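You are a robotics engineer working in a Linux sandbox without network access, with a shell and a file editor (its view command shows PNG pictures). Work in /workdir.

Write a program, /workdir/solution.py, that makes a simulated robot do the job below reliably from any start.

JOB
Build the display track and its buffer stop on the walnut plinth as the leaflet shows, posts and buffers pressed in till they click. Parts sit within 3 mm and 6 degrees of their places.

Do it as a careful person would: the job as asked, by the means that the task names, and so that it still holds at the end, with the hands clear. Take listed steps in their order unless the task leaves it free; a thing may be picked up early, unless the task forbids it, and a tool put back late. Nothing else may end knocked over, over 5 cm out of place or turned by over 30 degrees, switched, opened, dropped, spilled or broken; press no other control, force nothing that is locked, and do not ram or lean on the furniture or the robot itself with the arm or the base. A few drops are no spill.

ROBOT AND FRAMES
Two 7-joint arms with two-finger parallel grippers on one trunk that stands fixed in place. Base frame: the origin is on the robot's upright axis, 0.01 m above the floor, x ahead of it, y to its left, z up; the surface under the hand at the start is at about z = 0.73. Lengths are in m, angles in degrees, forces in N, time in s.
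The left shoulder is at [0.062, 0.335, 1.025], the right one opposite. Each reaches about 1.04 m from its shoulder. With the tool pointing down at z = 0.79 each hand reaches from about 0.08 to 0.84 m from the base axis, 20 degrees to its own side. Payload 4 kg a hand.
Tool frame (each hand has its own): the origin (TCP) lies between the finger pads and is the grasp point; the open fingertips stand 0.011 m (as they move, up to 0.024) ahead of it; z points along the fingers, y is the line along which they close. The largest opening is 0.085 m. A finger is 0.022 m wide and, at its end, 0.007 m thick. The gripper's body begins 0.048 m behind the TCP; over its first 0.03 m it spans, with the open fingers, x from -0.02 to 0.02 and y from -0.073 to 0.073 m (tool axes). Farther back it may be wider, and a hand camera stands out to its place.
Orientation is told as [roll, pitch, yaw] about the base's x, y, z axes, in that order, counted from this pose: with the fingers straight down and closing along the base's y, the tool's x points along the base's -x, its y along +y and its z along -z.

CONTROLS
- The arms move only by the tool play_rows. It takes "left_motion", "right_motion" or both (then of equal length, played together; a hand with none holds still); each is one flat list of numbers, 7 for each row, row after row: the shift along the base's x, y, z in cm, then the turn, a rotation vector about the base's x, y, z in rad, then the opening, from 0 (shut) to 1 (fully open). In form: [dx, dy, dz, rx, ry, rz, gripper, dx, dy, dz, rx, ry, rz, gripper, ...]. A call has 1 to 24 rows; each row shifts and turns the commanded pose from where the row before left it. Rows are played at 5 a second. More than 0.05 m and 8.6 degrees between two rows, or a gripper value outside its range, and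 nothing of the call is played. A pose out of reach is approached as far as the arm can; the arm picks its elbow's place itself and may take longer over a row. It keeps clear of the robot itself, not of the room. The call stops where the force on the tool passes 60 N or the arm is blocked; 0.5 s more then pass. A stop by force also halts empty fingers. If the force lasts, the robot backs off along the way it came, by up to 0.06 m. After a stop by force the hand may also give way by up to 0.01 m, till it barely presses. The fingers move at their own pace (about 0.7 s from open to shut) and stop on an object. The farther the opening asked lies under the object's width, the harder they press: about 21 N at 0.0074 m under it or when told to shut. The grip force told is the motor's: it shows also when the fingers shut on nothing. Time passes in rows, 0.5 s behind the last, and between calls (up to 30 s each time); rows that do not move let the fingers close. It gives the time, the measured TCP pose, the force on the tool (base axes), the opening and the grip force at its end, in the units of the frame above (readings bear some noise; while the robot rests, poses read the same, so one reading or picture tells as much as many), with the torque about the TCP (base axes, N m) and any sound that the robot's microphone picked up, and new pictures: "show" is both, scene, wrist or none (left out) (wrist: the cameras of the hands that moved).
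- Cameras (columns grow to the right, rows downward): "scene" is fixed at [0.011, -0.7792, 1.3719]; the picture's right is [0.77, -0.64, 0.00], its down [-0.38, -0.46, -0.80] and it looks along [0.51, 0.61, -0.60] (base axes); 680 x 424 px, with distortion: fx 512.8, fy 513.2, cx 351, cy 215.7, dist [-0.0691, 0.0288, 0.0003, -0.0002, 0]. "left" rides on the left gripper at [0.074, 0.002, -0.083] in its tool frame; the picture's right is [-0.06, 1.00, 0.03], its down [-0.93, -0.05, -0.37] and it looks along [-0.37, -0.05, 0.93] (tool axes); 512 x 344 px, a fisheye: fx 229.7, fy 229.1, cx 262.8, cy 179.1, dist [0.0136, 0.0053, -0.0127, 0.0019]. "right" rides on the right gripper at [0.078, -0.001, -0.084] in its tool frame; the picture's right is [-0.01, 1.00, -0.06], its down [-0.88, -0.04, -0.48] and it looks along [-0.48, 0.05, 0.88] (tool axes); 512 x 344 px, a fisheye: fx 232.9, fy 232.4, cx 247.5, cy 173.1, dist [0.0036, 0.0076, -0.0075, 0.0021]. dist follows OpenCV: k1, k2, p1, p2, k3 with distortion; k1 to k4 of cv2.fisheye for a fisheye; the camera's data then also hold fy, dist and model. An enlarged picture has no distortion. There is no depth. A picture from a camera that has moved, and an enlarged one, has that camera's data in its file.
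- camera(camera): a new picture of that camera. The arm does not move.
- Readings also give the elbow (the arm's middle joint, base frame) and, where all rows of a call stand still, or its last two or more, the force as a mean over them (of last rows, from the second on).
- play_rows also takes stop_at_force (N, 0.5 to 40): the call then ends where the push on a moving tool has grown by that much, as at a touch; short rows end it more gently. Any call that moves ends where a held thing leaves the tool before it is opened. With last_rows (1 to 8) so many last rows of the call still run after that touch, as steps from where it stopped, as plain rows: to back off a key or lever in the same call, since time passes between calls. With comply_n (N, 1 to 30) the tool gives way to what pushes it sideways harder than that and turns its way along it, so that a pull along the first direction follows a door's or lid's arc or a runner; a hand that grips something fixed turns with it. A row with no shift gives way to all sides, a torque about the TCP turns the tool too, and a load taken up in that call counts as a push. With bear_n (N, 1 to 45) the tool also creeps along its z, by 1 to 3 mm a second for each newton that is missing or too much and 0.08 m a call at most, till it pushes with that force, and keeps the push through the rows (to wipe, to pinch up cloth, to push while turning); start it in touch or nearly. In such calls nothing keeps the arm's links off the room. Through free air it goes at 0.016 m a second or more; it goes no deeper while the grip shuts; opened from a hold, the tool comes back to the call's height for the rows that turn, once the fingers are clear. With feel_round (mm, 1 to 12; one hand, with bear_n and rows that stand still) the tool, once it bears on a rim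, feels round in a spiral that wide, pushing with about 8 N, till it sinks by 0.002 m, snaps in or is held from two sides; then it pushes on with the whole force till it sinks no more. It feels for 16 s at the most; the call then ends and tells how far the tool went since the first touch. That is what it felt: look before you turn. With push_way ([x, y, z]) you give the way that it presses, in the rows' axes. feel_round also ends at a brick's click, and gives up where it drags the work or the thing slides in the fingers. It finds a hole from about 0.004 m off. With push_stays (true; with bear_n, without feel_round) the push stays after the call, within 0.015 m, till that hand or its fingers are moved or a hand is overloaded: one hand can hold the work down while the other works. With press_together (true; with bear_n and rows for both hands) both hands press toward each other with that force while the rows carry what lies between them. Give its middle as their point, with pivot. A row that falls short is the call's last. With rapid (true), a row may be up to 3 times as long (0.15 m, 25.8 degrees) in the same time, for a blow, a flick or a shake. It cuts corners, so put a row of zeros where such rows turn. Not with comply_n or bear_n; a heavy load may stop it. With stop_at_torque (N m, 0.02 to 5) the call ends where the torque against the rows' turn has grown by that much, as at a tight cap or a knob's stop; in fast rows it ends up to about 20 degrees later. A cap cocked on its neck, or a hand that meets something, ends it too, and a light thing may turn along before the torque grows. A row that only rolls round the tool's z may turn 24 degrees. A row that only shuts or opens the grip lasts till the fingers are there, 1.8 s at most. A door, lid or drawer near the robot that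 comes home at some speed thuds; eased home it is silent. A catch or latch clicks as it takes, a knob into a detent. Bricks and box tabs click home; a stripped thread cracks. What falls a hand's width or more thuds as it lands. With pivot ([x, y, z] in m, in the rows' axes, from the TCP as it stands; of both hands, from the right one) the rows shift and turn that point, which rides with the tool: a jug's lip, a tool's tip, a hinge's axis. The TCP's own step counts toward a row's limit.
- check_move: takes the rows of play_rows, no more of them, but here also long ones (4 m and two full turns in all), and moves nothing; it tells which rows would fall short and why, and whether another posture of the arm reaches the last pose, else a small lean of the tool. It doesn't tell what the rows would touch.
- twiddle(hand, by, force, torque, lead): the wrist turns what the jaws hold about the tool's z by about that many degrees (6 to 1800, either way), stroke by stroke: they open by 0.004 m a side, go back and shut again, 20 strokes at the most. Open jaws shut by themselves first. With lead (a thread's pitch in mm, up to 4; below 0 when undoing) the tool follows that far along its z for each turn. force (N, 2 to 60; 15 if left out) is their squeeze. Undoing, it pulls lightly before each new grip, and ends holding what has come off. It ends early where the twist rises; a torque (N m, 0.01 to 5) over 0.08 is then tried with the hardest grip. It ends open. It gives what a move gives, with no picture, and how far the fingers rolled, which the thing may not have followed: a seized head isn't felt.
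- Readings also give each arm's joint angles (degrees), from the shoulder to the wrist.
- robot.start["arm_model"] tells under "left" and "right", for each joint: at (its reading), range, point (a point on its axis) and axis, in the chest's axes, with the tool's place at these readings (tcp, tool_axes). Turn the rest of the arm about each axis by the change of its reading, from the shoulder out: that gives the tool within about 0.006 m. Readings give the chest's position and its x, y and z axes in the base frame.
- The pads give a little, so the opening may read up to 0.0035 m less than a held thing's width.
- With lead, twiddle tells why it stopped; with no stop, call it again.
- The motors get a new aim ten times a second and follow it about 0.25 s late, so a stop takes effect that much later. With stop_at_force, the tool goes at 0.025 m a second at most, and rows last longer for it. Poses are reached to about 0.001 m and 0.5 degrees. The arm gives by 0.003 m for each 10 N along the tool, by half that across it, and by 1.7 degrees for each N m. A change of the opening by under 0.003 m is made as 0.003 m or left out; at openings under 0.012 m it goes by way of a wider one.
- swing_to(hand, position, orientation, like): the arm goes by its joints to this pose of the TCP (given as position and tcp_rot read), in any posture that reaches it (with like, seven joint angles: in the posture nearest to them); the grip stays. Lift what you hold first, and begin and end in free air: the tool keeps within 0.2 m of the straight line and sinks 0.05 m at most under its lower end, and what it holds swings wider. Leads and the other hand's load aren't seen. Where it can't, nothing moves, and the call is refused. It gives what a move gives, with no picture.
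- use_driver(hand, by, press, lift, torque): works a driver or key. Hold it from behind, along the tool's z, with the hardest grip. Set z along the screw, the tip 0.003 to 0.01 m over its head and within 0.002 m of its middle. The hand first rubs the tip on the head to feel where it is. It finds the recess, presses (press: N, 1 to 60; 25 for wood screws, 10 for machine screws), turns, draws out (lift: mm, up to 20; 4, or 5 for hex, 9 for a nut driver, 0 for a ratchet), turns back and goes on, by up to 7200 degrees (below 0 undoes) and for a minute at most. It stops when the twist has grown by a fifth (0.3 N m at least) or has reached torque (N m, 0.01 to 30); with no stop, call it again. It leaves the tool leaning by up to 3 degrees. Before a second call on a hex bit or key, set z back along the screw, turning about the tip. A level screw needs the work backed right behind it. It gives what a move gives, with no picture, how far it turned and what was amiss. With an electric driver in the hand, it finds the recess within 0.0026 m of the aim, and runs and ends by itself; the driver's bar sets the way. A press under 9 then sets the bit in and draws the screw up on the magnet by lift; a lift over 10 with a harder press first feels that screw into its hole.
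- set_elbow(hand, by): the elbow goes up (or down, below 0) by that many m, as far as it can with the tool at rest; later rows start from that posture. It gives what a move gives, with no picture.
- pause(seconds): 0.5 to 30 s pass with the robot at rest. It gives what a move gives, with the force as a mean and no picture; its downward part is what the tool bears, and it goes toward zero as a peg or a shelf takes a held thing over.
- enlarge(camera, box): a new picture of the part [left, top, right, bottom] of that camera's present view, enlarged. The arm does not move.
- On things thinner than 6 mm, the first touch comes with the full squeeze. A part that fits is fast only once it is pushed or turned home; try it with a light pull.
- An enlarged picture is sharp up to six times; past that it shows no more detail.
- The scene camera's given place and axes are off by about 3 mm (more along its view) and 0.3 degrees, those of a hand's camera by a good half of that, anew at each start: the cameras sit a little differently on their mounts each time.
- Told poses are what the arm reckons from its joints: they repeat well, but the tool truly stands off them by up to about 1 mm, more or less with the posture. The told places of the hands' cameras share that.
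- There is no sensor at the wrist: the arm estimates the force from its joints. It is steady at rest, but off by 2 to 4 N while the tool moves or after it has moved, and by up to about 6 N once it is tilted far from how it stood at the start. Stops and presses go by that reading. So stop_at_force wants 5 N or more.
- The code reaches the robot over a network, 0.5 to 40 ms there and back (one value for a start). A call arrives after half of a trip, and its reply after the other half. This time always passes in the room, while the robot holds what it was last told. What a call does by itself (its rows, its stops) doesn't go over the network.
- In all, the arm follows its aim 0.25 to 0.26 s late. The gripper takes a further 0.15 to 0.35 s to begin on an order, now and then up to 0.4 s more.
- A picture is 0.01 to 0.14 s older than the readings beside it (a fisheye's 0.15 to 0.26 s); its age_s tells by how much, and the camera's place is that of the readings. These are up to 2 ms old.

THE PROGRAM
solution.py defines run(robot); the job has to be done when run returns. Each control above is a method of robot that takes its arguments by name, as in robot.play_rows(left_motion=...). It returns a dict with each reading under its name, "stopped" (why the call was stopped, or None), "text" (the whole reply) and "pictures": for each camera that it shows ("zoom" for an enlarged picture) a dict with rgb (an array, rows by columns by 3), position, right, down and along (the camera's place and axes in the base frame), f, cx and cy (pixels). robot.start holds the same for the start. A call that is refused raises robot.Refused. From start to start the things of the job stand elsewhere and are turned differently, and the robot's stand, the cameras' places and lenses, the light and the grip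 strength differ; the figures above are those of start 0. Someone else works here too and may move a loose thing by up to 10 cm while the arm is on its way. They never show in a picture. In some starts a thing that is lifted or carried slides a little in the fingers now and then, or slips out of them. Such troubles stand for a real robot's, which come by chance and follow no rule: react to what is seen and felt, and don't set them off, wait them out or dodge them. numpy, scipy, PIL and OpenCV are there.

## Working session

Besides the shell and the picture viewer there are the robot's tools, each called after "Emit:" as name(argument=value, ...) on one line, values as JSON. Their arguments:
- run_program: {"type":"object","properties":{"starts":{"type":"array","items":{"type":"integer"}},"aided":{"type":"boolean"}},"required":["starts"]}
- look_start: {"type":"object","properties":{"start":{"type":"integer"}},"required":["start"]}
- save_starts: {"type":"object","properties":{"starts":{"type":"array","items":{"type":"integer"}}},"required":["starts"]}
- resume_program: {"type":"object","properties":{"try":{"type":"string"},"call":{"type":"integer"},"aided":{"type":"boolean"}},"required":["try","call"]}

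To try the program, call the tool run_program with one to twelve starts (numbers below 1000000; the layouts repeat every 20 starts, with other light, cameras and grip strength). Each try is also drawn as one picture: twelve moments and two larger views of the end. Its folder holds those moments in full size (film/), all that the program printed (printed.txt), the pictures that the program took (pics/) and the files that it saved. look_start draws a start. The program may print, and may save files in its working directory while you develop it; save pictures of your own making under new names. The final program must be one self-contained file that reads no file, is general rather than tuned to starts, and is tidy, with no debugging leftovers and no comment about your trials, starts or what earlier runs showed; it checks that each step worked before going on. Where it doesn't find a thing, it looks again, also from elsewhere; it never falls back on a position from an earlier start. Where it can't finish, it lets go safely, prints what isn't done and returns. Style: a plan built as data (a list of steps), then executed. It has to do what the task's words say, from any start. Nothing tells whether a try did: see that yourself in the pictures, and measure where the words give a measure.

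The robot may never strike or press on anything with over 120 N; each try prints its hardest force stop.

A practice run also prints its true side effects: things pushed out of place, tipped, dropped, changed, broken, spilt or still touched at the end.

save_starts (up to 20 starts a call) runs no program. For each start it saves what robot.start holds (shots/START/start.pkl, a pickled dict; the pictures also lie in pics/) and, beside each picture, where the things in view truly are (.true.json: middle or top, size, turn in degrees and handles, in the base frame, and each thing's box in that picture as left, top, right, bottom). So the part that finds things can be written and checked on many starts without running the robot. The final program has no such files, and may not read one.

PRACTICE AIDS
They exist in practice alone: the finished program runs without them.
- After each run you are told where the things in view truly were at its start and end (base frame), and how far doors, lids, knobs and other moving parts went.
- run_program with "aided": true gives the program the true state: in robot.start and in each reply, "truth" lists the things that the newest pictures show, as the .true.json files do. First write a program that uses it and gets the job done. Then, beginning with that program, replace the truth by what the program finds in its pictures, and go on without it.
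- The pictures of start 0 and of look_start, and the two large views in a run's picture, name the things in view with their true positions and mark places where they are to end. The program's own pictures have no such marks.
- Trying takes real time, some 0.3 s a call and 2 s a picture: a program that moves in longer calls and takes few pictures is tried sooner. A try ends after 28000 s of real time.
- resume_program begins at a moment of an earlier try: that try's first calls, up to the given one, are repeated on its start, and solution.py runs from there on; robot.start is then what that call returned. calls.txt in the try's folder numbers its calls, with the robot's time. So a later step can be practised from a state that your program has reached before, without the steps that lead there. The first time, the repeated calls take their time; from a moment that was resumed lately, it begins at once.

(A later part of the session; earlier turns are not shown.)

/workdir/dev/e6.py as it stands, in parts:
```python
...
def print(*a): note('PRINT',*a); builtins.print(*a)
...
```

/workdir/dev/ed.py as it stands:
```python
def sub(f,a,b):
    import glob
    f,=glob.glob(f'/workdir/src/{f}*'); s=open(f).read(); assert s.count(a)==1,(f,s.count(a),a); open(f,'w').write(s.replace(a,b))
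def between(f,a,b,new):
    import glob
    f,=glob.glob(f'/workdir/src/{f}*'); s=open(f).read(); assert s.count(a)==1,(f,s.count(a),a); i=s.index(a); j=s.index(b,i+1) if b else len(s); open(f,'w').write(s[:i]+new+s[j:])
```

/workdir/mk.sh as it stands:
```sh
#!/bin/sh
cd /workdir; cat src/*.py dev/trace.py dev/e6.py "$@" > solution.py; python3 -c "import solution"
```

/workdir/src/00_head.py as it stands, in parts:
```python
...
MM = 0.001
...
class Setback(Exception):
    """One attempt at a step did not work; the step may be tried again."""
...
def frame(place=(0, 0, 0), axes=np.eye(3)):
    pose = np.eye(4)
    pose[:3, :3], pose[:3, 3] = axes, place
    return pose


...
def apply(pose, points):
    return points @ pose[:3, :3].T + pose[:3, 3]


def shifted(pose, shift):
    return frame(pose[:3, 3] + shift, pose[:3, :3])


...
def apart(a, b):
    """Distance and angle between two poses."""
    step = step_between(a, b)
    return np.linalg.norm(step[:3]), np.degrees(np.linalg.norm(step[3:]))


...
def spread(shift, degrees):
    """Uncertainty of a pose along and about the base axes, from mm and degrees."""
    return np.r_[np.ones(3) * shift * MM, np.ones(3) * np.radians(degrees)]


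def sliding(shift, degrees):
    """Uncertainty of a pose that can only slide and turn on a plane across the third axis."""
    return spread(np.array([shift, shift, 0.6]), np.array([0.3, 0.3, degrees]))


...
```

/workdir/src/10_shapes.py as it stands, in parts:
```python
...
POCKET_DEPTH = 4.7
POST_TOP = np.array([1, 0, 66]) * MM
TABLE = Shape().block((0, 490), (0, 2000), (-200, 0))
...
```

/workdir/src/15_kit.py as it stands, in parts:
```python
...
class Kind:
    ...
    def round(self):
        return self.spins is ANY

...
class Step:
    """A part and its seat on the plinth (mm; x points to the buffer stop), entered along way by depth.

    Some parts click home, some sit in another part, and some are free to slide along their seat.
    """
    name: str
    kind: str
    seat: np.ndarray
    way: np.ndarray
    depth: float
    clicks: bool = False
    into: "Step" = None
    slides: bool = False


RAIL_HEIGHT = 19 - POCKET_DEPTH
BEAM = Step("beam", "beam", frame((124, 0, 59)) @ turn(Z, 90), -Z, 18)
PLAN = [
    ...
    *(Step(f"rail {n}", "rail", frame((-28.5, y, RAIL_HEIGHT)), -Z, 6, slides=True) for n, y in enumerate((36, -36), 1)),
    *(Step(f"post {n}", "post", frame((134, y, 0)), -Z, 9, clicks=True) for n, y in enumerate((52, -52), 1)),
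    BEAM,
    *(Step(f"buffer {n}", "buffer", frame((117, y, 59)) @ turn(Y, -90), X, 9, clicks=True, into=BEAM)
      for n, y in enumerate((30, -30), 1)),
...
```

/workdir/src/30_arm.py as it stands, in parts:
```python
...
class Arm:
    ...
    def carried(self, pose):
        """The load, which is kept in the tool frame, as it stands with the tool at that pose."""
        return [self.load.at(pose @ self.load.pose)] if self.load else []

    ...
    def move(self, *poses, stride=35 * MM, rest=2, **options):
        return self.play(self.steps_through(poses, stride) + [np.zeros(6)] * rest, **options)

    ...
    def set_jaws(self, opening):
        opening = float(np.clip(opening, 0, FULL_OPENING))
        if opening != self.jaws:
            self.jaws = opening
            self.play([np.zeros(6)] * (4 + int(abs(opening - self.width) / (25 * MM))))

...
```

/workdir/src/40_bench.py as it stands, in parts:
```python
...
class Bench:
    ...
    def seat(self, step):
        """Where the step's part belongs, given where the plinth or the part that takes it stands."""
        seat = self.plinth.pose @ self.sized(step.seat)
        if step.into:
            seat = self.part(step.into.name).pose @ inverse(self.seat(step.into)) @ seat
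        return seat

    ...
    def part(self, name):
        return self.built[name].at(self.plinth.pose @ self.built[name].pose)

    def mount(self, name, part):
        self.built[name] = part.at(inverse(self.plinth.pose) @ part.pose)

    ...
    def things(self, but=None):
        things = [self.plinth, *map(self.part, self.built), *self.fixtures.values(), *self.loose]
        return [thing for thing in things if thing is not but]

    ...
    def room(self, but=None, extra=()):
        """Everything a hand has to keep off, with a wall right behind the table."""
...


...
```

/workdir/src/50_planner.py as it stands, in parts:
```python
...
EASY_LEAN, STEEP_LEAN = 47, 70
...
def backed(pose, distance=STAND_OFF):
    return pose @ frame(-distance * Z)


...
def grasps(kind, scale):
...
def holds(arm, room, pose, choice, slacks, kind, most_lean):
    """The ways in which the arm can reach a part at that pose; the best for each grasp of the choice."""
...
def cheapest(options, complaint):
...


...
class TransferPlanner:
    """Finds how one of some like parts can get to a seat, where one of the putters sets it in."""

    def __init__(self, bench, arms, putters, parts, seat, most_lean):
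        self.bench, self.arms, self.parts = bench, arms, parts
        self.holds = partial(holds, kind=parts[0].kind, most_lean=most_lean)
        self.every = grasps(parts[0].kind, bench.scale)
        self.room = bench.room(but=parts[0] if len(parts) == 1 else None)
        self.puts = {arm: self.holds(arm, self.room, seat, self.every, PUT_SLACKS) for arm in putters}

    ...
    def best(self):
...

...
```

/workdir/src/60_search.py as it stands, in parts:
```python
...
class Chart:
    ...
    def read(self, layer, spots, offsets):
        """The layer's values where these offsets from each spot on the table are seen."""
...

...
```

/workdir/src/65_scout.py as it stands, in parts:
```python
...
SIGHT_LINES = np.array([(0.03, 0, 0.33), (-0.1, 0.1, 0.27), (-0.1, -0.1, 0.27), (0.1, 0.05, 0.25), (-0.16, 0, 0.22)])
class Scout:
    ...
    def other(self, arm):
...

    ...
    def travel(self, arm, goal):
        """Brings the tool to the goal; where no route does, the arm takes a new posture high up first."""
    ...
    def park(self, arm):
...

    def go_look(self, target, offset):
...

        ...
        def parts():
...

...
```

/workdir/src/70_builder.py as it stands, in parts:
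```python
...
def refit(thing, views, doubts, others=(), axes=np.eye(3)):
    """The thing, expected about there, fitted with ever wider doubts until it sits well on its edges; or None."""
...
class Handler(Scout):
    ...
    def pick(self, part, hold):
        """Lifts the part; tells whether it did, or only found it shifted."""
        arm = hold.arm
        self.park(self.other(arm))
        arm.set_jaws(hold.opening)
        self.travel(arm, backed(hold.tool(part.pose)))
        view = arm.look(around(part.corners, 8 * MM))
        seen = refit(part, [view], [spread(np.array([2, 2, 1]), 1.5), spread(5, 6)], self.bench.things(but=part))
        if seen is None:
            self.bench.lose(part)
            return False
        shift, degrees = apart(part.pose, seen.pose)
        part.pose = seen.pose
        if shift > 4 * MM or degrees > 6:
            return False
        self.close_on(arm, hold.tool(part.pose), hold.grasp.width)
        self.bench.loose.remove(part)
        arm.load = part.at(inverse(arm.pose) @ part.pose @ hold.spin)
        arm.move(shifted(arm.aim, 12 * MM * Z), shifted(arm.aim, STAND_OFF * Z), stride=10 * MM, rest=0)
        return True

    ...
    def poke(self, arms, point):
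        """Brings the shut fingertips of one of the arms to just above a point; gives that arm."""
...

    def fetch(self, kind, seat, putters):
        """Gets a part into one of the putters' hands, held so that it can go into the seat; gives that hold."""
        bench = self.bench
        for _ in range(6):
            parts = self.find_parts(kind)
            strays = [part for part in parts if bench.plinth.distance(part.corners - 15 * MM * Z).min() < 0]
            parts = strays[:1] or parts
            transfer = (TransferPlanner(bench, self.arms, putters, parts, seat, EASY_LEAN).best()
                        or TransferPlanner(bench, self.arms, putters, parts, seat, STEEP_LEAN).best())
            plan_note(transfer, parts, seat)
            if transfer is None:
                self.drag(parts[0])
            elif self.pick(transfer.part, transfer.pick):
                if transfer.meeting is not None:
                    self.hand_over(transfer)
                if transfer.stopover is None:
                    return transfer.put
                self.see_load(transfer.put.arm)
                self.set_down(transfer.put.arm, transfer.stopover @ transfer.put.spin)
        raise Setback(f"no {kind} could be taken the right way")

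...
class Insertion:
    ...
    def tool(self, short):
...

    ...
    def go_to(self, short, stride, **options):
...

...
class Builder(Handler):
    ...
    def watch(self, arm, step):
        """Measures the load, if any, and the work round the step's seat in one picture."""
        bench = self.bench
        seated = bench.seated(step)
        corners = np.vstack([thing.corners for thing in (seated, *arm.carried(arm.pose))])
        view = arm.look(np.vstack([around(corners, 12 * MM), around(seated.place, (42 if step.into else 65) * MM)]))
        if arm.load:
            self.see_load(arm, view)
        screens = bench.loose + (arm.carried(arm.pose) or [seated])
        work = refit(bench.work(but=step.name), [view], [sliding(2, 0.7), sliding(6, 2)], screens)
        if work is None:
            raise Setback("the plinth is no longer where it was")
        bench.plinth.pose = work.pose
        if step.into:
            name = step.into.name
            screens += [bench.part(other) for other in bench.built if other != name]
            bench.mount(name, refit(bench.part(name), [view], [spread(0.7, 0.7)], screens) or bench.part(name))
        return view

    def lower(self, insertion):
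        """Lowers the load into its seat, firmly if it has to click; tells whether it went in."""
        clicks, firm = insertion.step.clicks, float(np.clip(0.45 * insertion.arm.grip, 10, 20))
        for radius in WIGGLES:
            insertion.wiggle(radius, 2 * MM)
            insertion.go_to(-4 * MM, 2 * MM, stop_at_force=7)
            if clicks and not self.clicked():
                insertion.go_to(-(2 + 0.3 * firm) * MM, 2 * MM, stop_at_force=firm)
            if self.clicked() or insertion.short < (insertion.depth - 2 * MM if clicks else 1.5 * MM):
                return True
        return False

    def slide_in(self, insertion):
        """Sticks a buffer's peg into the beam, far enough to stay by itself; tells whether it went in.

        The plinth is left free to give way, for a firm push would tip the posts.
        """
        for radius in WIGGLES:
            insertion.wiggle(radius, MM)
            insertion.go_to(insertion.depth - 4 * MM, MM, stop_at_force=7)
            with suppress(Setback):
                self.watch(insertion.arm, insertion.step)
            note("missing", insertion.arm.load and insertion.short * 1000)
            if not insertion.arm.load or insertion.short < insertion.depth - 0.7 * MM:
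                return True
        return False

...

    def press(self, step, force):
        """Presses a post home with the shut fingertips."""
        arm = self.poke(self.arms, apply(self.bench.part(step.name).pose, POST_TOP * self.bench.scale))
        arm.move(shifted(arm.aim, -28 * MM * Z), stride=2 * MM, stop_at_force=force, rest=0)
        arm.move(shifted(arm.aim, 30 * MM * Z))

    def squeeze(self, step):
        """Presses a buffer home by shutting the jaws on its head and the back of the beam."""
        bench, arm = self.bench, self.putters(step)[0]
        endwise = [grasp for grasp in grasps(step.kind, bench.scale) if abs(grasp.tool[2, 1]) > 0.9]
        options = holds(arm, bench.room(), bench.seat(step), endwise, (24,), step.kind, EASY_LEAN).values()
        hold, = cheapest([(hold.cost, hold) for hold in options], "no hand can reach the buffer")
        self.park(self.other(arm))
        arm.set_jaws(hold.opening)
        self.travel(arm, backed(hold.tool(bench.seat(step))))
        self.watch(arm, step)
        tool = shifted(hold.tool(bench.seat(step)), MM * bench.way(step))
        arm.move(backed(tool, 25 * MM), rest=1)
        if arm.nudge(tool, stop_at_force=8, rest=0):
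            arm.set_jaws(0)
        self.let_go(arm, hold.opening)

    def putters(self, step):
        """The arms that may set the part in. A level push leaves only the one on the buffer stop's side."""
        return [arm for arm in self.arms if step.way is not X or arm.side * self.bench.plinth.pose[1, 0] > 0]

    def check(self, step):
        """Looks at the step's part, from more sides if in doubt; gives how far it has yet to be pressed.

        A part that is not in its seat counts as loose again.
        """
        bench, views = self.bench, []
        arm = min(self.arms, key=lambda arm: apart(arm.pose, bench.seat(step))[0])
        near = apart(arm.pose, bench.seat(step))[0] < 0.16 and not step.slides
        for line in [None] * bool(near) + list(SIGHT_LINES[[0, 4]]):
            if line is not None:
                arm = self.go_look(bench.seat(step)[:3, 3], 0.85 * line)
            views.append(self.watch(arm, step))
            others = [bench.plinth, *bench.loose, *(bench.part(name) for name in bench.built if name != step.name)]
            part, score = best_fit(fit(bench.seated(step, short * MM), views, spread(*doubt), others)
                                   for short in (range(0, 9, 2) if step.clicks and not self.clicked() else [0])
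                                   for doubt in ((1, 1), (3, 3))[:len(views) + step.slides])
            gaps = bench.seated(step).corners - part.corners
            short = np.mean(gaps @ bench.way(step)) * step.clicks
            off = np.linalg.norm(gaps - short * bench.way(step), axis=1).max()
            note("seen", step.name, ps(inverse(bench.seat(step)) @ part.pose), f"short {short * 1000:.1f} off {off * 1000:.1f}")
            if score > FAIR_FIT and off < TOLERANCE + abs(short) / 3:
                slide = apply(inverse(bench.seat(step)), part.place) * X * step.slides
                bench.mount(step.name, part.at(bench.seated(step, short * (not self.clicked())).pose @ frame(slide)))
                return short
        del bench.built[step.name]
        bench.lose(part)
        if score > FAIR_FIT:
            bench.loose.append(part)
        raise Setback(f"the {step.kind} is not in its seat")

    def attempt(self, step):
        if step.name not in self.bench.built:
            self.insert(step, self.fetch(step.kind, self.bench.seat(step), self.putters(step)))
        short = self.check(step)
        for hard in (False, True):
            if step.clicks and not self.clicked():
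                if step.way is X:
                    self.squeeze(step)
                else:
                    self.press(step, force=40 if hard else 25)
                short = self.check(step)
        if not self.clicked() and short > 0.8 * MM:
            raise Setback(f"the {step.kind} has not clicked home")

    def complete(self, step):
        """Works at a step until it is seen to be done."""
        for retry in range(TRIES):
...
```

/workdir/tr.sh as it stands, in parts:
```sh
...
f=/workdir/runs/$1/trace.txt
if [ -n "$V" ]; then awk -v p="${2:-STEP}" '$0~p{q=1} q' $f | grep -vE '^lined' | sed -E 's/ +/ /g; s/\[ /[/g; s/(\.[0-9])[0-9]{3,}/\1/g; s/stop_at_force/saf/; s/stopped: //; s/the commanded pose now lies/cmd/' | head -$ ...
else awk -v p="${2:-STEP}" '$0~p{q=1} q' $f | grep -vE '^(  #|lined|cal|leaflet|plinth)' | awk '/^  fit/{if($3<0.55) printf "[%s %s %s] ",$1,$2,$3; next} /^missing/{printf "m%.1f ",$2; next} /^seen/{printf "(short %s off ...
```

View /tmp/m.png

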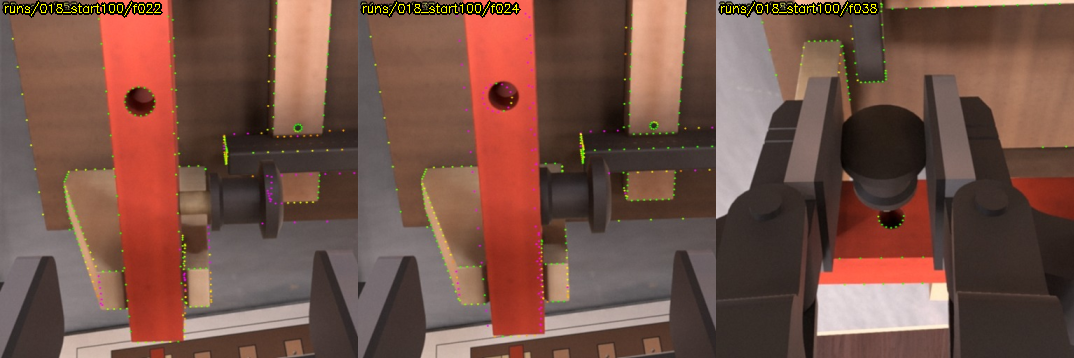

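```bash
cd /workdir && python3 - <<'E'
exec(open('dev/ed.py').read())
between('70','        screens = bench.loose + (arm.carried','    def lower','''        screens = bench.loose + (arm.carried(arm.pose) or [seated, bench.part(step.name)])
        work = refit(bench.work(but=step.name), [view], [sliding(2, 0.7), sliding(6, 2)], screens)
        if work:
            bench.plinth.pose = work.pose
        host = step.into and refit(bench.part(step.into.name), [view], [spread(0.7, 0.7) if work else spread(2.5, 2)],
                                   screens + bench.parts(but=step.into.name))
        if host:
            bench.mount(step.into.name, host)
        elif not work:
            raise Setback("the plinth is no longer where it was")
        return view

''')
sub('70','screens = bench.loose + (arm.carried(arm.pose) or [seated, bench.part(step.name)])','screens = bench.loose + (arm.carried(arm.pose) or [seated, bench.part(step.name)])')
sub('70','insertion.short < insertion.depth - 0.7 * MM:','insertion.short < insertion.depth - 0.7 * MM + radius / 4:')
sub('70','insertion.go_to(insertion.depth - 4 * MM, MM, stop_at_force=7)','insertion.go_to(insertion.depth - 4 * MM, MM, stop_at_force=6)')
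sub('40','''    def mount(self''','''    def parts(self, but=None):
        return [self.part(name) for name in self.built if name != but]

    def mount(self''')
sub('40','*map(self.part, self.built), *self.fixtures','*self.parts(), *self.fixtures')
sub('10','POST_TOP = np.array([1, 0, 66]) * MM','POST_TOP, BEAM_OVER_POST = np.array([(1, 0, 66), (-10, 0, 70)]) * MM')
between('70','    def press(self','    def squeeze','''    def press(self, step, force):
        """Presses a post home with the shut fingertips."""
        top = BEAM_OVER_POST if BEAM.name in self.bench.built else POST_TOP
        arm = self.poke(self.arms, apply(self.bench.part(step.name).pose, top * self.bench.scale))
        arm.move(shifted(arm.aim, -28 * MM * Z), stride=2 * MM, stop_at_force=force, rest=0)
        arm.move(shifted(arm.aim, 30 * MM * Z))

''')
between('70','        for line in [None] * bool(near)','            part, score = best_fit','''        for line in [None] * bool(near) + list(SIGHT_LINES[[0, 4]]):
            try:
                if line is not None:
                    arm = self.go_look(bench.seat(step)[:3, 3], 0.85 * line)
                views.append(self.watch(arm, step))
            except Setback:
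                continue
            others = [bench.plinth, *bench.loose, *bench.parts(but=step.name)]
''')
sub('70','''        del bench.built[step.name]
''','''        if not views:
            raise Setback("the plinth is no longer where it was")
        del bench.built[step.name]
''')
sub('70','''            raise Setback(f"the {step.kind} has not clicked home")
''','''            raise Setback(f"the {step.kind} has not clicked home")
        if step.strains:
            self.press(step.strains, force=20)
''')
between('70','    def putters','    def check','')
sub('70','self.fetch(step.kind, self.bench.seat(step), self.putters(step))','self.fetch(step.kind, self.bench.seat(step))')
sub('70','''    def fetch(self, kind, seat, putters):
        """Gets a part into one of the putters' hands, held so that it can go into the seat; gives that hold."""''','''    def fetch(self, kind, seat):
        """Gets a part into a hand, held so that it can go into the seat; gives that hold."""''')
sub('70','''TransferPlanner(bench, self.arms, putters, parts, seat, EASY_LEAN).best()
                        or TransferPlanner(bench, self.arms, putters, parts, seat, STEEP_LEAN)''','''TransferPlanner(bench, self.arms, parts, seat, EASY_LEAN).best()
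                        or TransferPlanner(bench, self.arms, parts, seat, STEEP_LEAN)''')
sub('50','''can get to a seat, where one of the putters sets it in."""''','''can get to a seat."""''')
sub('50','bench, arms, putters, parts,','bench, arms, parts,')
sub('50','for arm in putters}','for arm in arms}')
between('70','        bench, arm = self.bench, self.putters(step)[0]','        self.park(self.other(arm))\n        arm.set_jaws(hold.opening)\n        self.travel(arm, backed(hold.tool(bench.seat','''        bench = self.bench
        endwise = [grasp for grasp in grasps(step.kind, bench.scale) if abs(grasp.tool[2, 1]) > 0.9]
        arm, hold = cheapest([(hold.cost + 50 * apart(arm.pose, bench.seat(step))[0], arm, hold) for arm in self.arms for hold in
                              holds(arm, bench.room(), bench.seat(step), endwise, (26,), step.kind, EASY_LEAN).values()],
                             "no hand can reach the buffer")
''')
sub('15','''    Some parts click home, some sit in another part, and some are free to slide along their seat.
''','''    Some parts click home, some sit in another part, some are free to slide along their seat,
    and pushing some in strains a post, which is then pressed down again.
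''')
sub('15','''    slides: bool = False
''','''    slides: bool = False
    strains: "Step" = None
''')
sub('15','''BEAM = Step(''','''POSTS = [Step(f"post {n}", "post", frame((134, y, 0)), -Z, 9, clicks=True) for n, y in enumerate((52, -52), 1)]
BEAM = Step(''')
between('15','    *(Step(f"post {n}"','    BEAM,','    *POSTS,\n')
sub('15','X, 9, clicks=True, into=BEAM)','X, 9, clicks=True, into=BEAM, strains=POSTS[n - 1])')
E
./mk.sh
```

```text
(no output)
```

Emit:
run_program(starts=[101,102,103,104,105,106,107,108])

```text
start 101: the program ran to its end; ended at 586 s after 448 calls; force stops 0; side effects: none; picture: runs/019_start101/film.png
truly, at the start (base frame, m): walnut track plinth middle [0.439, 0.038, 0.744], turned -78.0 degrees; oak sleeper middle [0.538, 0.383, 0.742], turned 32.0 degrees; oak sleeper middle [0.309, 0.286, 0.742], turned -125.0 degrees; oak sleeper middle [0.279, 0.472, 0.742], turned 73.0 degrees; oak sleeper middle [0.396, 0.41, 0.742], turned -7.0 degrees; oak sleeper middle [0.523, 0.463, 0.742], turned 89.0 degrees; oak sleeper middle [0.455, 0.282, 0.742], turned 39.0 degrees; black rail middle [0.3, 0.04, 0.749], turned -73.0 degrees; black rail middle [0.334, 0.051, 0.749], turned -73.0 degrees; red stop beam middle [0.412, -0.31, 0.741], turned 15.0 degrees; brass stop lantern middle [0.339, -0.108, 0.752], turned -72.0 degrees; buffer stop post middle [0.52, -0.215, 0.777], turned 101.0 degrees; buffer stop post middle [0.573, -0.205, 0.777], turned 101.0 degrees; black buffer middle [0.435, -0.178, 0.742], turned -110.0 degrees; black buffer middle [0.63, -0.301, 0.742], turned 161.0 degrees; buffer parts holder middle [0.552, -0.236, 0.742], turned -79.0 degrees
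truly, at the end (base frame, m): walnut track plinth middle [0.424, 0.432, 0.744], turned -78.0 degrees; oak sleeper middle [0.414, 0.481, 0.757], turned 102.0 degrees; oak sleeper middle [0.431, 0.398, 0.757], turned -78.0 degrees; oak sleeper middle [0.44, 0.357, 0.757], turned 102.0 degrees; oak sleeper middle [0.405, 0.522, 0.757], turned -78.0 degrees; oak sleeper middle [0.423, 0.439, 0.757], turned 102.0 degrees; oak sleeper middle [0.397, 0.564, 0.757], turned 102.0 degrees; black rail middle [0.384, 0.454, 0.767], turned -78.0 degrees; black rail middle [0.452, 0.467, 0.767], turned -78.0 degrees; red stop beam middle [0.412, -0.31, 0.741], turned 15.0 degrees; brass stop lantern middle [0.339, -0.108, 0.752], turned -72.0 degrees; buffer stop post middle [0.499, 0.317, 0.781], turned -78.0 degrees; black buffer middle [0.435, -0.178, 0.742], turned -110.0 degrees; black buffer middle [0.63, -0.301, 0.742], turned 161.0 degrees; black pin cap middle [0.29, 0.553, 0.742], turned -127.0 degrees; black pin cap middle [0.218, 0.564, 0.742], turned -130.0 degrees
post 2: the post is not in its seat
post 2: the plinth is no longer where it was
post 2: the plinth was not found
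post 2: the plinth was not found
post 2: the plinth was not found
post 2: the plinth was not found
Stopped: post 2 failed 6 times. Not done: post 2, beam, buffer 1, buffer 2, lantern.

start 102: the program ran to its end; ended at 577 s after 447 calls; force stops 0; side effects: none; picture: runs/019_start102/film.png
truly, at the start (base frame, m): walnut track plinth middle [0.598, 0.121, 0.759], turned -79.0 degrees; oak sleeper middle [0.529, 0.376, 0.757], turned -156.0 degrees; oak sleeper middle [0.528, -0.151, 0.757], turned -143.0 degrees; oak sleeper middle [0.424, 0.377, 0.757], turned -89.0 degrees; oak sleeper middle [0.39, 0.466, 0.757], turned -79.0 degrees; oak sleeper middle [0.519, 0.497, 0.757], turned 113.0 degrees; oak sleeper middle [0.712, 0.378, 0.757], turned -76.0 degrees; black rail middle [0.445, 0.049, 0.764], turned -70.0 degrees; black rail middle [0.482, 0.063, 0.764], turned -70.0 degrees; red stop beam middle [0.68, 0.456, 0.756], turned 6.0 degrees; brass stop lantern middle [0.848, -0.12, 0.768], turned -137.0 degrees; buffer stop post middle [0.646, -0.194, 0.795], turned 109.0 degrees; buffer stop post middle [0.701, -0.175, 0.795], turned 109.0 degrees; black buffer middle [0.598, -0.252, 0.757], turned -17.0 degrees; black buffer middle [0.546, -0.267, 0.757], turned 156.0 degrees; grooved rail holder middle [0.463, 0.056, 0.755], turned -70.0 degrees
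truly, at the end (base frame, m): walnut track plinth middle [0.543, 0.072, 0.765], turned -85.0 degrees; oak sleeper middle [0.544, 0.081, 0.779], turned -85.0 degrees; oak sleeper middle [0.548, 0.035, 0.779], turned 95.0 degrees; oak sleeper middle [0.532, 0.217, 0.779], turned 95.0 degrees; oak sleeper middle [0.54, 0.126, 0.779], turned -85.0 degrees; oak sleeper middle [0.536, 0.172, 0.779], turned -85.0 degrees; oak sleeper middle [0.552, -0.01, 0.779], turned -85.0 degrees; black rail middle [0.58, 0.106, 0.786], turned -85.0 degrees; black rail middle [0.506, 0.098, 0.794], turned -85.0 degrees; red stop beam middle [0.68, 0.456, 0.756], turned 6.0 degrees; brass stop lantern middle [0.848, -0.12, 0.768], turned -137.0 degrees; buffer stop post middle [0.504, -0.069, 0.816], turned -85.0 degrees; buffer stop post middle [0.613, -0.061, 0.799], turned -85.0 degrees; black buffer middle [0.598, -0.252, 0.757], turned -17.0 degrees; black buffer middle [0.546, -0.267, 0.757], turned 156.0 degrees; black pin cap middle [0.382, 0.565, 0.756], turned -65.0 degrees
post 2: the post is not in its seat
post 2: the plinth is no longer where it was
post 2: the plinth was not found
post 2: the plinth was not found
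post 2: the plinth was not found
post 2: the plinth was not found
Stopped: post 2 failed 6 times. Not done: post 2, beam, buffer 1, buffer 2, lantern.

start 103: the program ran to its end; ended at 641 s after 434 calls; force stops 0; side effects: none; picture: runs/019_start103/film.png
truly, at the start (base frame, m): walnut track plinth middle [0.582, 0.114, 0.744], turned -83.0 degrees; oak sleeper middle [0.532, 0.519, 0.742], turned 2.0 degrees; oak sleeper middle [0.621, 0.555, 0.742], turned -174.0 degrees; oak sleeper middle [0.662, 0.502, 0.742], turned 9.0 degrees; oak sleeper middle [0.75, 0.331, 0.742], turned -86.0 degrees; oak sleeper middle [0.527, 0.382, 0.742], turned -50.0 degrees; oak sleeper middle [0.417, 0.497, 0.742], turned -9.0 degrees; black rail middle [0.419, 0.079, 0.749], turned -85.0 degrees; black rail middle [0.457, 0.082, 0.749], turned -85.0 degrees; red stop beam middle [0.454, -0.252, 0.741], turned -46.0 degrees; brass stop lantern middle [0.705, -0.296, 0.752], turned -145.0 degrees; buffer stop post middle [0.631, -0.16, 0.779], turned 76.0 degrees; buffer stop post middle [0.686, -0.173, 0.779], turned 76.0 degrees; black buffer middle [0.549, -0.26, 0.742], turned 152.0 degrees; black buffer middle [0.513, -0.134, 0.742], turned 88.0 degrees; grooved rail holder middle [0.438, 0.081, 0.74], turned -85.0 degrees
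truly, at the end (base frame, m): walnut track plinth middle [0.583, 0.114, 0.744], turned -83.0 degrees; oak sleeper middle [0.566, 0.255, 0.757], turned -83.0 degrees; oak sleeper middle [0.588, 0.078, 0.757], turned 97.0 degrees; oak sleeper middle [0.582, 0.122, 0.757], turned -83.0 degrees; oak sleeper middle [0.593, 0.034, 0.757], turned -83.0 degrees; oak sleeper middle [0.571, 0.211, 0.757], turned 97.0 degrees; oak sleeper middle [0.577, 0.166, 0.757], turned 97.0 degrees; black rail middle [0.616, 0.149, 0.768], turned -83.0 degrees; black rail middle [0.544, 0.139, 0.768], turned -83.0 degrees; red stop beam middle [0.599, -0.009, 0.814], turned -173.0 degrees; brass stop lantern middle [0.599, -0.009, 0.834], turned 41.0 degrees; buffer stop post middle [0.548, -0.026, 0.783], turned -83.0 degrees; buffer stop post middle [0.652, -0.013, 0.783], turned -83.0 degrees; black buffer middle [0.627, 0.006, 0.814], turned 10.0 degrees; black buffer middle [0.567, -0.001, 0.814], turned 9.0 degrees; black pin cap middle [0.483, 0.619, 0.741], turned -108.0 degrees

start 104: the program ran to its end; ended at 829 s after 593 calls; force stops 0; side effects: none; picture: runs/019_start104/film.png
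truly, at the start (base frame, m): walnut track plinth middle [0.65, -0.141, 0.754], turned -97.0 degrees; oak sleeper middle [0.581, 0.145, 0.752], turned 83.0 degrees; oak sleeper middle [0.586, 0.1, 0.752], turned 90.0 degrees; oak sleeper middle [0.674, 0.223, 0.752], turned 59.0 degrees; oak sleeper middle [0.721, 0.104, 0.752], turned -117.0 degrees; oak sleeper middle [0.802, 0.211, 0.752], turned 124.0 degrees; oak sleeper middle [0.693, 0.346, 0.752], turned -101.0 degrees; black rail middle [0.505, -0.057, 0.759], turned -103.0 degrees; black rail middle [0.543, -0.065, 0.759], turned -103.0 degrees; red stop beam middle [0.424, -0.423, 0.751], turned -89.0 degrees; brass stop lantern middle [0.822, -0.407, 0.763], turned 61.0 degrees; buffer stop post middle [0.532, -0.392, 0.789], turned 66.0 degrees; buffer stop post middle [0.584, -0.415, 0.789], turned 66.0 degrees; black buffer middle [0.769, -0.513, 0.752], turned -127.0 degrees; black buffer middle [0.672, -0.351, 0.752], turned -164.0 degrees; buffer parts holder middle [0.547, -0.429, 0.752], turned -114.0 degrees
truly, at the end (base frame, m): walnut track plinth middle [0.651, -0.141, 0.754], turned -96.0 degrees; oak sleeper middle [0.666, -0.001, 0.767], turned 84.0 degrees; oak sleeper middle [0.662, -0.045, 0.767], turned -96.0 degrees; oak sleeper middle [0.647, -0.178, 0.767], turned 84.0 degrees; oak sleeper middle [0.652, -0.133, 0.767], turned -96.0 degrees; oak sleeper middle [0.657, -0.089, 0.767], turned 84.0 degrees; oak sleeper middle [0.642, -0.222, 0.767], turned -96.0 degrees; black rail middle [0.618, -0.107, 0.779], turned -96.0 degrees; black rail middle [0.69, -0.117, 0.779], turned 84.0 degrees; red stop beam middle [0.638, -0.266, 0.824], turned 173.0 degrees; brass stop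 lantern middle [0.822, -0.407, 0.763], turned 61.0 degrees; buffer stop post middle [0.584, -0.269, 0.793], turned -96.0 degrees; buffer stop post middle [0.688, -0.282, 0.793], turned -96.0 degrees; black buffer middle [0.603, -0.267, 0.772], turned 46.0 degrees; black buffer middle [0.672, -0.351, 0.752], turned -164.0 degrees; buffer parts holder middle [0.546, -0.429, 0.752], turned -114.0 degrees
post 1: the post slipped out of the fingers
post 1: the post slipped out of the fingers
buffer 1: the buffer is not in its seat
buffer 1: no hand can reach there
buffer 1: no hand can reach there
buffer 1: no hand can reach there
buffer 1: no hand can reach there
buffer 1: no hand can reach there
Stopped: buffer 1 failed 6 times. Not done: buffer 1, buffer 2, lantern.

start 105: the program ran to its end; ended at 1308 s after 940 calls; force stops 0; side effects: none; picture: runs/019_start105/film.png
truly, at the start (base frame, m): walnut track plinth middle [0.544, 0.127, 0.748], turned -76.0 degrees; oak sleeper middle [0.405, 0.362, 0.746], turned 25.0 degrees; oak sleeper middle [0.347, 0.36, 0.746], turned 37.0 degrees; oak sleeper middle [0.52, 0.533, 0.746], turned -125.0 degrees; oak sleeper middle [0.355, 0.537, 0.746], turned -65.0 degrees; oak sleeper middle [0.573, 0.456, 0.746], turned -45.0 degrees; oak sleeper middle [0.471, -0.16, 0.746], turned 77.0 degrees; black rail middle [0.629, 0.145, 0.747], turned 104.0 degrees; black rail middle [0.426, 0.126, 0.753], turned -86.0 degrees; red stop beam middle [0.382, 0.481, 0.745], turned -155.0 degrees; brass stop lantern middle [0.714, -0.076, 0.756], turned 102.0 degrees; buffer stop post middle [0.584, -0.14, 0.781], turned 104.0 degrees; buffer stop post middle [0.636, -0.127, 0.781], turned 105.0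 degrees; black buffer middle [0.507, -0.065, 0.746], turned 7.0 degrees; black buffer middle [0.707, -0.132, 0.746], turned -61.0 degrees; buffer parts holder middle [0.616, -0.159, 0.746], turned -76.0 degrees
truly, at the end (base frame, m): walnut track plinth middle [0.544, 0.127, 0.748], turned -76.0 degrees; oak sleeper middle [0.521, 0.216, 0.761], turned 104.0 degrees; oak sleeper middle [0.563, 0.053, 0.761], turned 104.0 degrees; oak sleeper middle [0.532, 0.175, 0.761], turned -76.0 degrees; oak sleeper middle [0.542, 0.135, 0.761], turned -76.0 degrees; oak sleeper middle [0.511, 0.256, 0.761], turned 104.0 degrees; oak sleeper middle [0.552, 0.094, 0.761], turned -76.0 degrees; black rail middle [0.641, 0.078, 0.747], turned 104.0 degrees; black rail middle [0.571, 0.162, 0.771], turned -76.0 degrees; red stop beam middle [0.382, 0.481, 0.745], turned -155.0 degrees; brass stop lantern middle [0.714, -0.076, 0.756], turned 102.0 degrees; buffer stop post middle [0.584, -0.14, 0.781], turned 104.0 degrees; buffer stop post middle [0.636, -0.127, 0.781], turned 105.0 degrees; black buffer middle [0.507, -0.065, 0.746], turned 7.0 degrees; black buffer middle [0.707, -0.132, 0.746], turned -61.0 degrees; black pin cap middle [0.315, 0.614, 0.746], turned -137.0 degrees
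rail 2: no rail could be taken the right way
rail 2: no rail could be taken the right way
rail 2: no rail could be taken the right way
rail 2: no rail could be taken the right way
rail 2: no rail could be taken the right way
rail 2: no rail could be taken the right way
Stopped: rail 2 failed 6 times. Not done: rail 2, post 1, post 2, beam, buffer 1, buffer 2, lantern.

start 106: the program ran to its end; ended at 1185 s after 704 calls; force stops 0; side effects: none; picture: runs/019_start106/film.png
truly, at the start (base frame, m): walnut track plinth middle [0.526, 0.06, 0.754], turned -86.0 degrees; oak sleeper middle [0.405, 0.326, 0.752], turned -87.0 degrees; oak sleeper middle [0.446, 0.259, 0.752], turned 77.0 degrees; oak sleeper middle [0.343, 0.422, 0.752], turned -178.0 degrees; oak sleeper middle [0.486, 0.537, 0.752], turned -75.0 degrees; oak sleeper middle [0.653, 0.383, 0.752], turned -81.0 degrees; oak sleeper middle [0.541, 0.403, 0.752], turned 19.0 degrees; black rail middle [0.309, 0.098, 0.753], turned 94.0 degrees; black rail middle [0.404, 0.085, 0.758], turned -76.0 degrees; red stop beam middle [0.386, -0.174, 0.751], turned -111.0 degrees; brass stop lantern middle [0.382, -0.074, 0.762], turned 97.0 degrees; buffer stop post middle [0.61, -0.189, 0.786], turned 67.0 degrees; buffer stop post middle [0.658, -0.209, 0.786], turned 67.0 degrees; black buffer middle [0.473, -0.228, 0.752], turned -11.0 degrees; black buffer middle [0.451, -0.305, 0.752], turned -162.0 degrees; buffer parts holder middle [0.624, -0.223, 0.752], turned -113.0 degrees
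truly, at the end (base frame, m): walnut track plinth middle [0.526, 0.06, 0.754], turned -86.0 degrees; oak sleeper middle [0.52, 0.149, 0.766], turned -86.0 degrees; oak sleeper middle [0.529, 0.027, 0.766], turned 94.0 degrees; oak sleeper middle [0.526, 0.068, 0.766], turned -86.0 degrees; oak sleeper middle [0.532, -0.014, 0.766], turned 94.0 degrees; oak sleeper middle [0.517, 0.19, 0.766], turned -86.0 degrees; oak sleeper middle [0.523, 0.109, 0.766], turned 94.0 degrees; black rail middle [0.491, 0.083, 0.776], turned 94.0 degrees; black rail middle [0.558, 0.09, 0.776], turned -86.0 degrees; red stop beam middle [0.429, 0.314, 0.755], turned 4.0 degrees; brass stop lantern middle [0.382, -0.074, 0.762], turned 97.0 degrees; buffer stop post middle [0.585, -0.06, 0.79], turned -86.0 degrees; buffer stop post middle [0.488, -0.067, 0.79], turned -86.0 degrees; black buffer middle [0.473, -0.228, 0.752], turned -11.0 degrees; black buffer middle [0.451, -0.305, 0.752], turned -162.0 degrees; black pin cap middle [0.298, 0.655, 0.752], turned -28.0 degrees
beam: the beam does not go into its seat
beam: the beam does not go into its seat
beam: the beam does not go into its seat
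beam: the beam does not go into its seat
beam: the beam does not go into its seat
beam: the beam does not go into its seat
Stopped: beam failed 6 times. Not done: beam, buffer 1, buffer 2, lantern.

start 107: the program ran to its end; ended at 735 s after 479 calls; force stops 0; side effects: none; picture: runs/019_start107/film.png
truly, at the start (base frame, m): walnut track plinth middle [0.581, 0.1, 0.749], turned -89.0 degrees; oak sleeper middle [0.507, 0.563, 0.747], turned 53.0 degrees; oak sleeper middle [0.448, 0.332, 0.747], turned -79.0 degrees; oak sleeper middle [0.541, 0.413, 0.747], turned -92.0 degrees; oak sleeper middle [0.597, 0.345, 0.747], turned -68.0 degrees; oak sleeper middle [0.712, 0.508, 0.747], turned -166.0 degrees; oak sleeper middle [0.432, 0.403, 0.747], turned 141.0 degrees; black rail middle [0.436, 0.055, 0.754], turned -86.0 degrees; black rail middle [0.476, 0.058, 0.754], turned -86.0 degrees; red stop beam middle [0.632, -0.319, 0.746], turned -1.0 degrees; brass stop lantern middle [0.512, -0.13, 0.758], turned -164.0 degrees; buffer stop post middle [0.622, -0.173, 0.785], turned 103.0 degrees; buffer stop post middle [0.679, -0.16, 0.785], turned 103.0 degrees; black buffer middle [0.728, -0.114, 0.747], turned 149.0 degrees; black buffer middle [0.605, -0.091, 0.747], turned 94.0 degrees; buffer parts holder middle [0.657, -0.195, 0.747], turned -77.0 degrees
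truly, at the end (base frame, m): walnut track plinth middle [0.581, 0.1, 0.749], turned -89.0 degrees; oak sleeper middle [0.583, 0.016, 0.763], turned 91.0 degrees; oak sleeper middle [0.581, 0.108, 0.763], turned 91.0 degrees; oak sleeper middle [0.58, 0.154, 0.763], turned -89.0 degrees; oak sleeper middle [0.582, 0.062, 0.763], turned 91.0 degrees; oak sleeper middle [0.58, 0.199, 0.763], turned -89.0 degrees; oak sleeper middle [0.579, 0.245, 0.763], turned -89.0 degrees; black rail middle [0.619, 0.129, 0.774], turned -89.0 degrees; black rail middle [0.543, 0.128, 0.774], turned -89.0 degrees; red stop beam middle [0.584, -0.029, 0.821], turned -179.0 degrees; brass stop lantern middle [0.512, -0.13, 0.758], turned -164.0 degrees; buffer stop post middle [0.639, -0.039, 0.789], turned -89.0 degrees; buffer stop post middle [0.53, -0.041, 0.79], turned -89.0 degrees; black buffer middle [0.728, -0.114, 0.747], turned 149.0 degrees; black buffer middle [0.616, -0.017, 0.821], turned 2.0 degrees; black pin cap middle [0.355, 0.578, 0.746], turned -81.0 degrees
buffer 2: the fingers did not get hold of the part
buffer 2: the fingers did not get hold of the part
buffer 2: the fingers did not get hold of the part
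buffer 2: the fingers did not get hold of the part
buffer 2: the fingers did not get hold of the part
buffer 2: the fingers did not get hold of the part
Stopped: buffer 2 failed 6 times. Not done: buffer 2, lantern.

start 108: the program ran to its end; ended at 858 s after 607 calls; force stops 0; side effects: none; picture: runs/019_start108/film.png
truly, at the start (base frame, m): walnut track plinth middle [0.546, 0.114, 0.751], turned -86.0 degrees; oak sleeper middle [0.389, 0.294, 0.749], turned -52.0 degrees; oak sleeper middle [0.514, 0.459, 0.749], turned -179.0 degrees; oak sleeper middle [0.379, 0.529, 0.749], turned -35.0 degrees; oak sleeper middle [0.416, -0.258, 0.749], turned 38.0 degrees; oak sleeper middle [0.629, 0.463, 0.749], turned -131.0 degrees; oak sleeper middle [0.719, 0.378, 0.749], turned -103.0 degrees; black rail middle [0.367, 0.093, 0.756], turned -83.0 degrees; black rail middle [0.404, 0.098, 0.756], turned -83.0 degrees; red stop beam middle [0.446, 0.368, 0.748], turned -14.0 degrees; brass stop lantern middle [0.557, -0.105, 0.759], turned 161.0 degrees; buffer stop post middle [0.555, -0.18, 0.784], turned 67.0 degrees; buffer stop post middle [0.605, -0.201, 0.784], turned 67.0 degrees; black buffer middle [0.393, -0.134, 0.749], turned 78.0 degrees; black buffer middle [0.65, -0.27, 0.749], turned -143.0 degrees; grooved rail holder middle [0.385, 0.096, 0.747], turned -83.0 degrees
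truly, at the end (base frame, m): walnut track plinth middle [0.549, 0.107, 0.751], turned -86.0 degrees; oak sleeper middle [0.54, 0.241, 0.763], turned -86.0 degrees; oak sleeper middle [0.548, 0.115, 0.763], turned 94.0 degrees; oak sleeper middle [0.543, 0.199, 0.763], turned -86.0 degrees; oak sleeper middle [0.551, 0.073, 0.763], turned -86.0 degrees; oak sleeper middle [0.546, 0.157, 0.763], turned -86.0 degrees; oak sleeper middle [0.553, 0.03, 0.763], turned 94.0 degrees; black rail middle [0.512, 0.137, 0.774], turned -86.0 degrees; black rail middle [0.581, 0.142, 0.774], turned -86.0 degrees; red stop beam middle [0.446, 0.368, 0.748], turned -14.0 degrees; brass stop lantern middle [0.557, -0.105, 0.759], turned 161.0 degrees; buffer stop post middle [0.381, -0.051, 0.747], turned -61.0 degrees; buffer stop post middle [0.609, -0.018, 0.793], turned -86.0 degrees; black buffer middle [0.393, -0.134, 0.749], turned 78.0 degrees; black buffer middle [0.65, -0.27, 0.749], turned -143.0 degrees; black pin cap middle [0.48, 0.595, 0.749], turned -126.0 degrees
post 1: the post is not in its seat
post 1: the plinth is no longer where it was
post 1: the post does not go into its seat
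post 1: the post is not in its seat
post 1: the post is not in its seat
post 1: the post is not in its seat
Stopped: post 1 failed 6 times. Not done: post 1, post 2, beam, buffer 1, buffer 2, lantern.
```

```bash
cd /workdir && cat > tv.sh <<'E'
#!/bin/sh
# tv.sh RUN regex n : compact verbose trace
awk -v p="${2:-STEP}" '$0~p{q=1} q' /workdir/runs/$1/trace.txt | grep -vE "${X:-^lined}" | head -${3:-40} | python3 -c "
import sys,re
for l in sys.stdin:
    l=re.sub(r' +',' ',l.strip()).replace('[ ','[').replace(' ]',']')
    l=re.sub(r'J7 [-0-9.]+ \|','',l); l=re.sub(r'(stopped: )?stopped in row (\d+).*FORCE.*',r'FORCE@\2',l); l=re.sub(r\"\{'stop_at_force': ([0-9.]+)\}\",r'saf\1',l)
    l=re.sub(r' t\d+ ',' ',l); l=l.replace('moved ','').replace('d[0. 0. 0.] ','')
    if l.startswith('fit'): a=l.split(' ',3); l=' '.join(a[:3])+' '+re.sub(r'-?\d+\.\d*',lambda m:'%g'%round(float(m[0]),1),a[3])
    else: l=re.sub(r'-?\d+\.\d*',lambda m:'%g'%round(float(m[0]),2 if l[0] in 'JP' else 1),l)
    print(l[:${W:-150}])
"
E
chmod +x tv.sh; ./tv.sh 019_start101 "STEP post 2" 42
```

```text
STEP post 2 call 305 state 10 cpu 70 missing {}
PLAN post at [520.19 -213.54 771.99] up [-0.06 0 1] right lean 3 c1 -> right lean 0 c0
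#306 r n4 -> [515.9 -74.7 853] F[1.2 -0.6 -1.4] w25.3 g0 
#308 r n24 d[3.5 -120.2 31.6] -> [520.5 -195.6 884.5] F[-0.4 -0.2 -1.9] w25.5 g0.2 
#309 r n8 d[0.5 -16.4 -40] -> [521 -212.4 844.6] F[0.7 -0.3 -1.3] w25.3 g0.1 
fit77 post 0.42 [0.3 -0.9 -0.3] [1 -0 0.4]
fit78 post 0.61 [0.2 0.7 4.5] [3.7 0.3 0.4]
PLAN post at [520.5 -214.63 776.56] up [0.01 -0 1] right lean 0 c0 -> right lean 0 c0
#312 r n3 d[-0.4 -4.7 4.6] -> [520.7 -216.6 849] F[0.4 -0.5 -1.3] w25.3 g0.1 
fit79 post 0.63 [0.2 0.1 -0.2] [0 0 -0.3]
#314 r n2 d[0.3 0.2 -15.2] -> [520.8 -216.7 833.7] F[0.7 1.7 -0.6] w25.3 g0 
#315 r n1 d[0.2 0.1 -29.7] saf8 -> [520.2 -216.2 803.6] F[0.9 -1.9 -0.9] w25.5 g0.2 
#316 r n5 -> [521.3 -216.5 803.6] F[0.4 -2.2 -0.5] w11.5 g44.8 
#317 r n6 d[0 0 45] -> [520.8 -216.4 849.8] F[0.4 1.3 -0.5] w11.5 g45 
#319 r n24 d[-99.4 114.5 -7.9] -> [422.6 -101.2 842.4] F[1.4 -0.3 -1.7] w11.5 g45 
#320 r n3 d[-4.1 4.8 -0.3] -> [418.1 -96.3 841.9] F[0.7 -0.3 -1.9] w11.5 g44.7 
fit80 post 0.71 [-0.1 -0.1 0.5] [0.7 0.3 0]
fit81 work 0.74 [-0.1 0.3 -0.2] [0.1 0.1 0]
#322 r n4 d[-0.3 1.1 -18.6] -> [418.2 -96.1 823.4] F[1.2 -0.7 -0.5] w11.5 g45 
fit82 post 0.74 [0.1 0.2 0] [-0.1 0 -0]
fit83 work 0.73 [0.5 0.2 -0.1] [0 0.1 0.1]
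#324 r n2 d[-0.5 -0.2 -3.1] -> [417.5 -95.8 820.1] F[1.6 -0.3 -1.1] w11.5 g44.4 
#325 r n2 d[0.2 -0.5 -1.9] -> [417.7 -96.9 817.9] F[0.2 -0.4 -0.5] w11.5 g45 
#326 r n8 d[-0 -0 -14.3] saf7 -> [417.7 -96.1 813.1] F[0.6 -0.5 -0.9] w11.5 g44.7  FORCE@6
missing 5.5
#327 r n7 d[-0 -0 -13.5] saf20 -> [417.5 -96 810.7] F[-0.8 0.9 -1.4] w11.5 g45.1  FORCE@7
missing 3.1
#328 r n4 -> [418.6 -96.4 811.5] F[0.6 -1.8 -0.4] w18.5 g0.1 
#329 r n6 d[0.1 0.3 45] -> [418.1 -95.5 856.3] F[0.3 -1.4 -0.7] w18.5 g0 
fit84 work 0.76 [-0.4 0.1 -0.2] [0.1 0.1 -0]
fit85 post 0.49 [-0.2 0.5 1.1] [0.4 0.6 -0]
fit86 post 0.61 [0 -0.1 0.5] [-0.6 0.3 -0]
fit87 post 0.61 [-0.1 0.4 0.1] [-0.7 0.3 0]
fit88 post 0.61 [-0.2 0.7 -0.9] [-0.9 0.2 -0]
fit89 post 0.41 [-0.3 1.4 -0.9] [0.1 0.5 -0]
seen post 2 [0.1 0 2.5] [-0.4 -0.5 -0] short 2.5 off 0.7
#331 r n4 -> [418 -95.5 856.1] F[0.3 -1.3 -0.7] w0 g32 
#333 r n4 d[0.1 -3.9 12] -> [418.6 -100 868.4] F[-0.4 -0.6 -0.5] w0 g32.1 
#334 r n2 d[-0.5 0.6 -21.3] -> [417.3 -98.5 846.8] F[0.1 -0.8 -0.2] w0 g32.1 
#335 r n15 d[0 0 -28] saf25 -> [421.9 -98.1 841.9] F[2.1 -1.6 1.7] w0 g31.8  heard: snap FORCE@11
#336 r n3 d[0 0 30] -> [421.7 -97.4 871.3] F[-0.1 0.7 -1.5] w0 g32.5 
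fit90 work 0.76 [0.1 -0.3 -0.1] [0.1 0.1 0]
```

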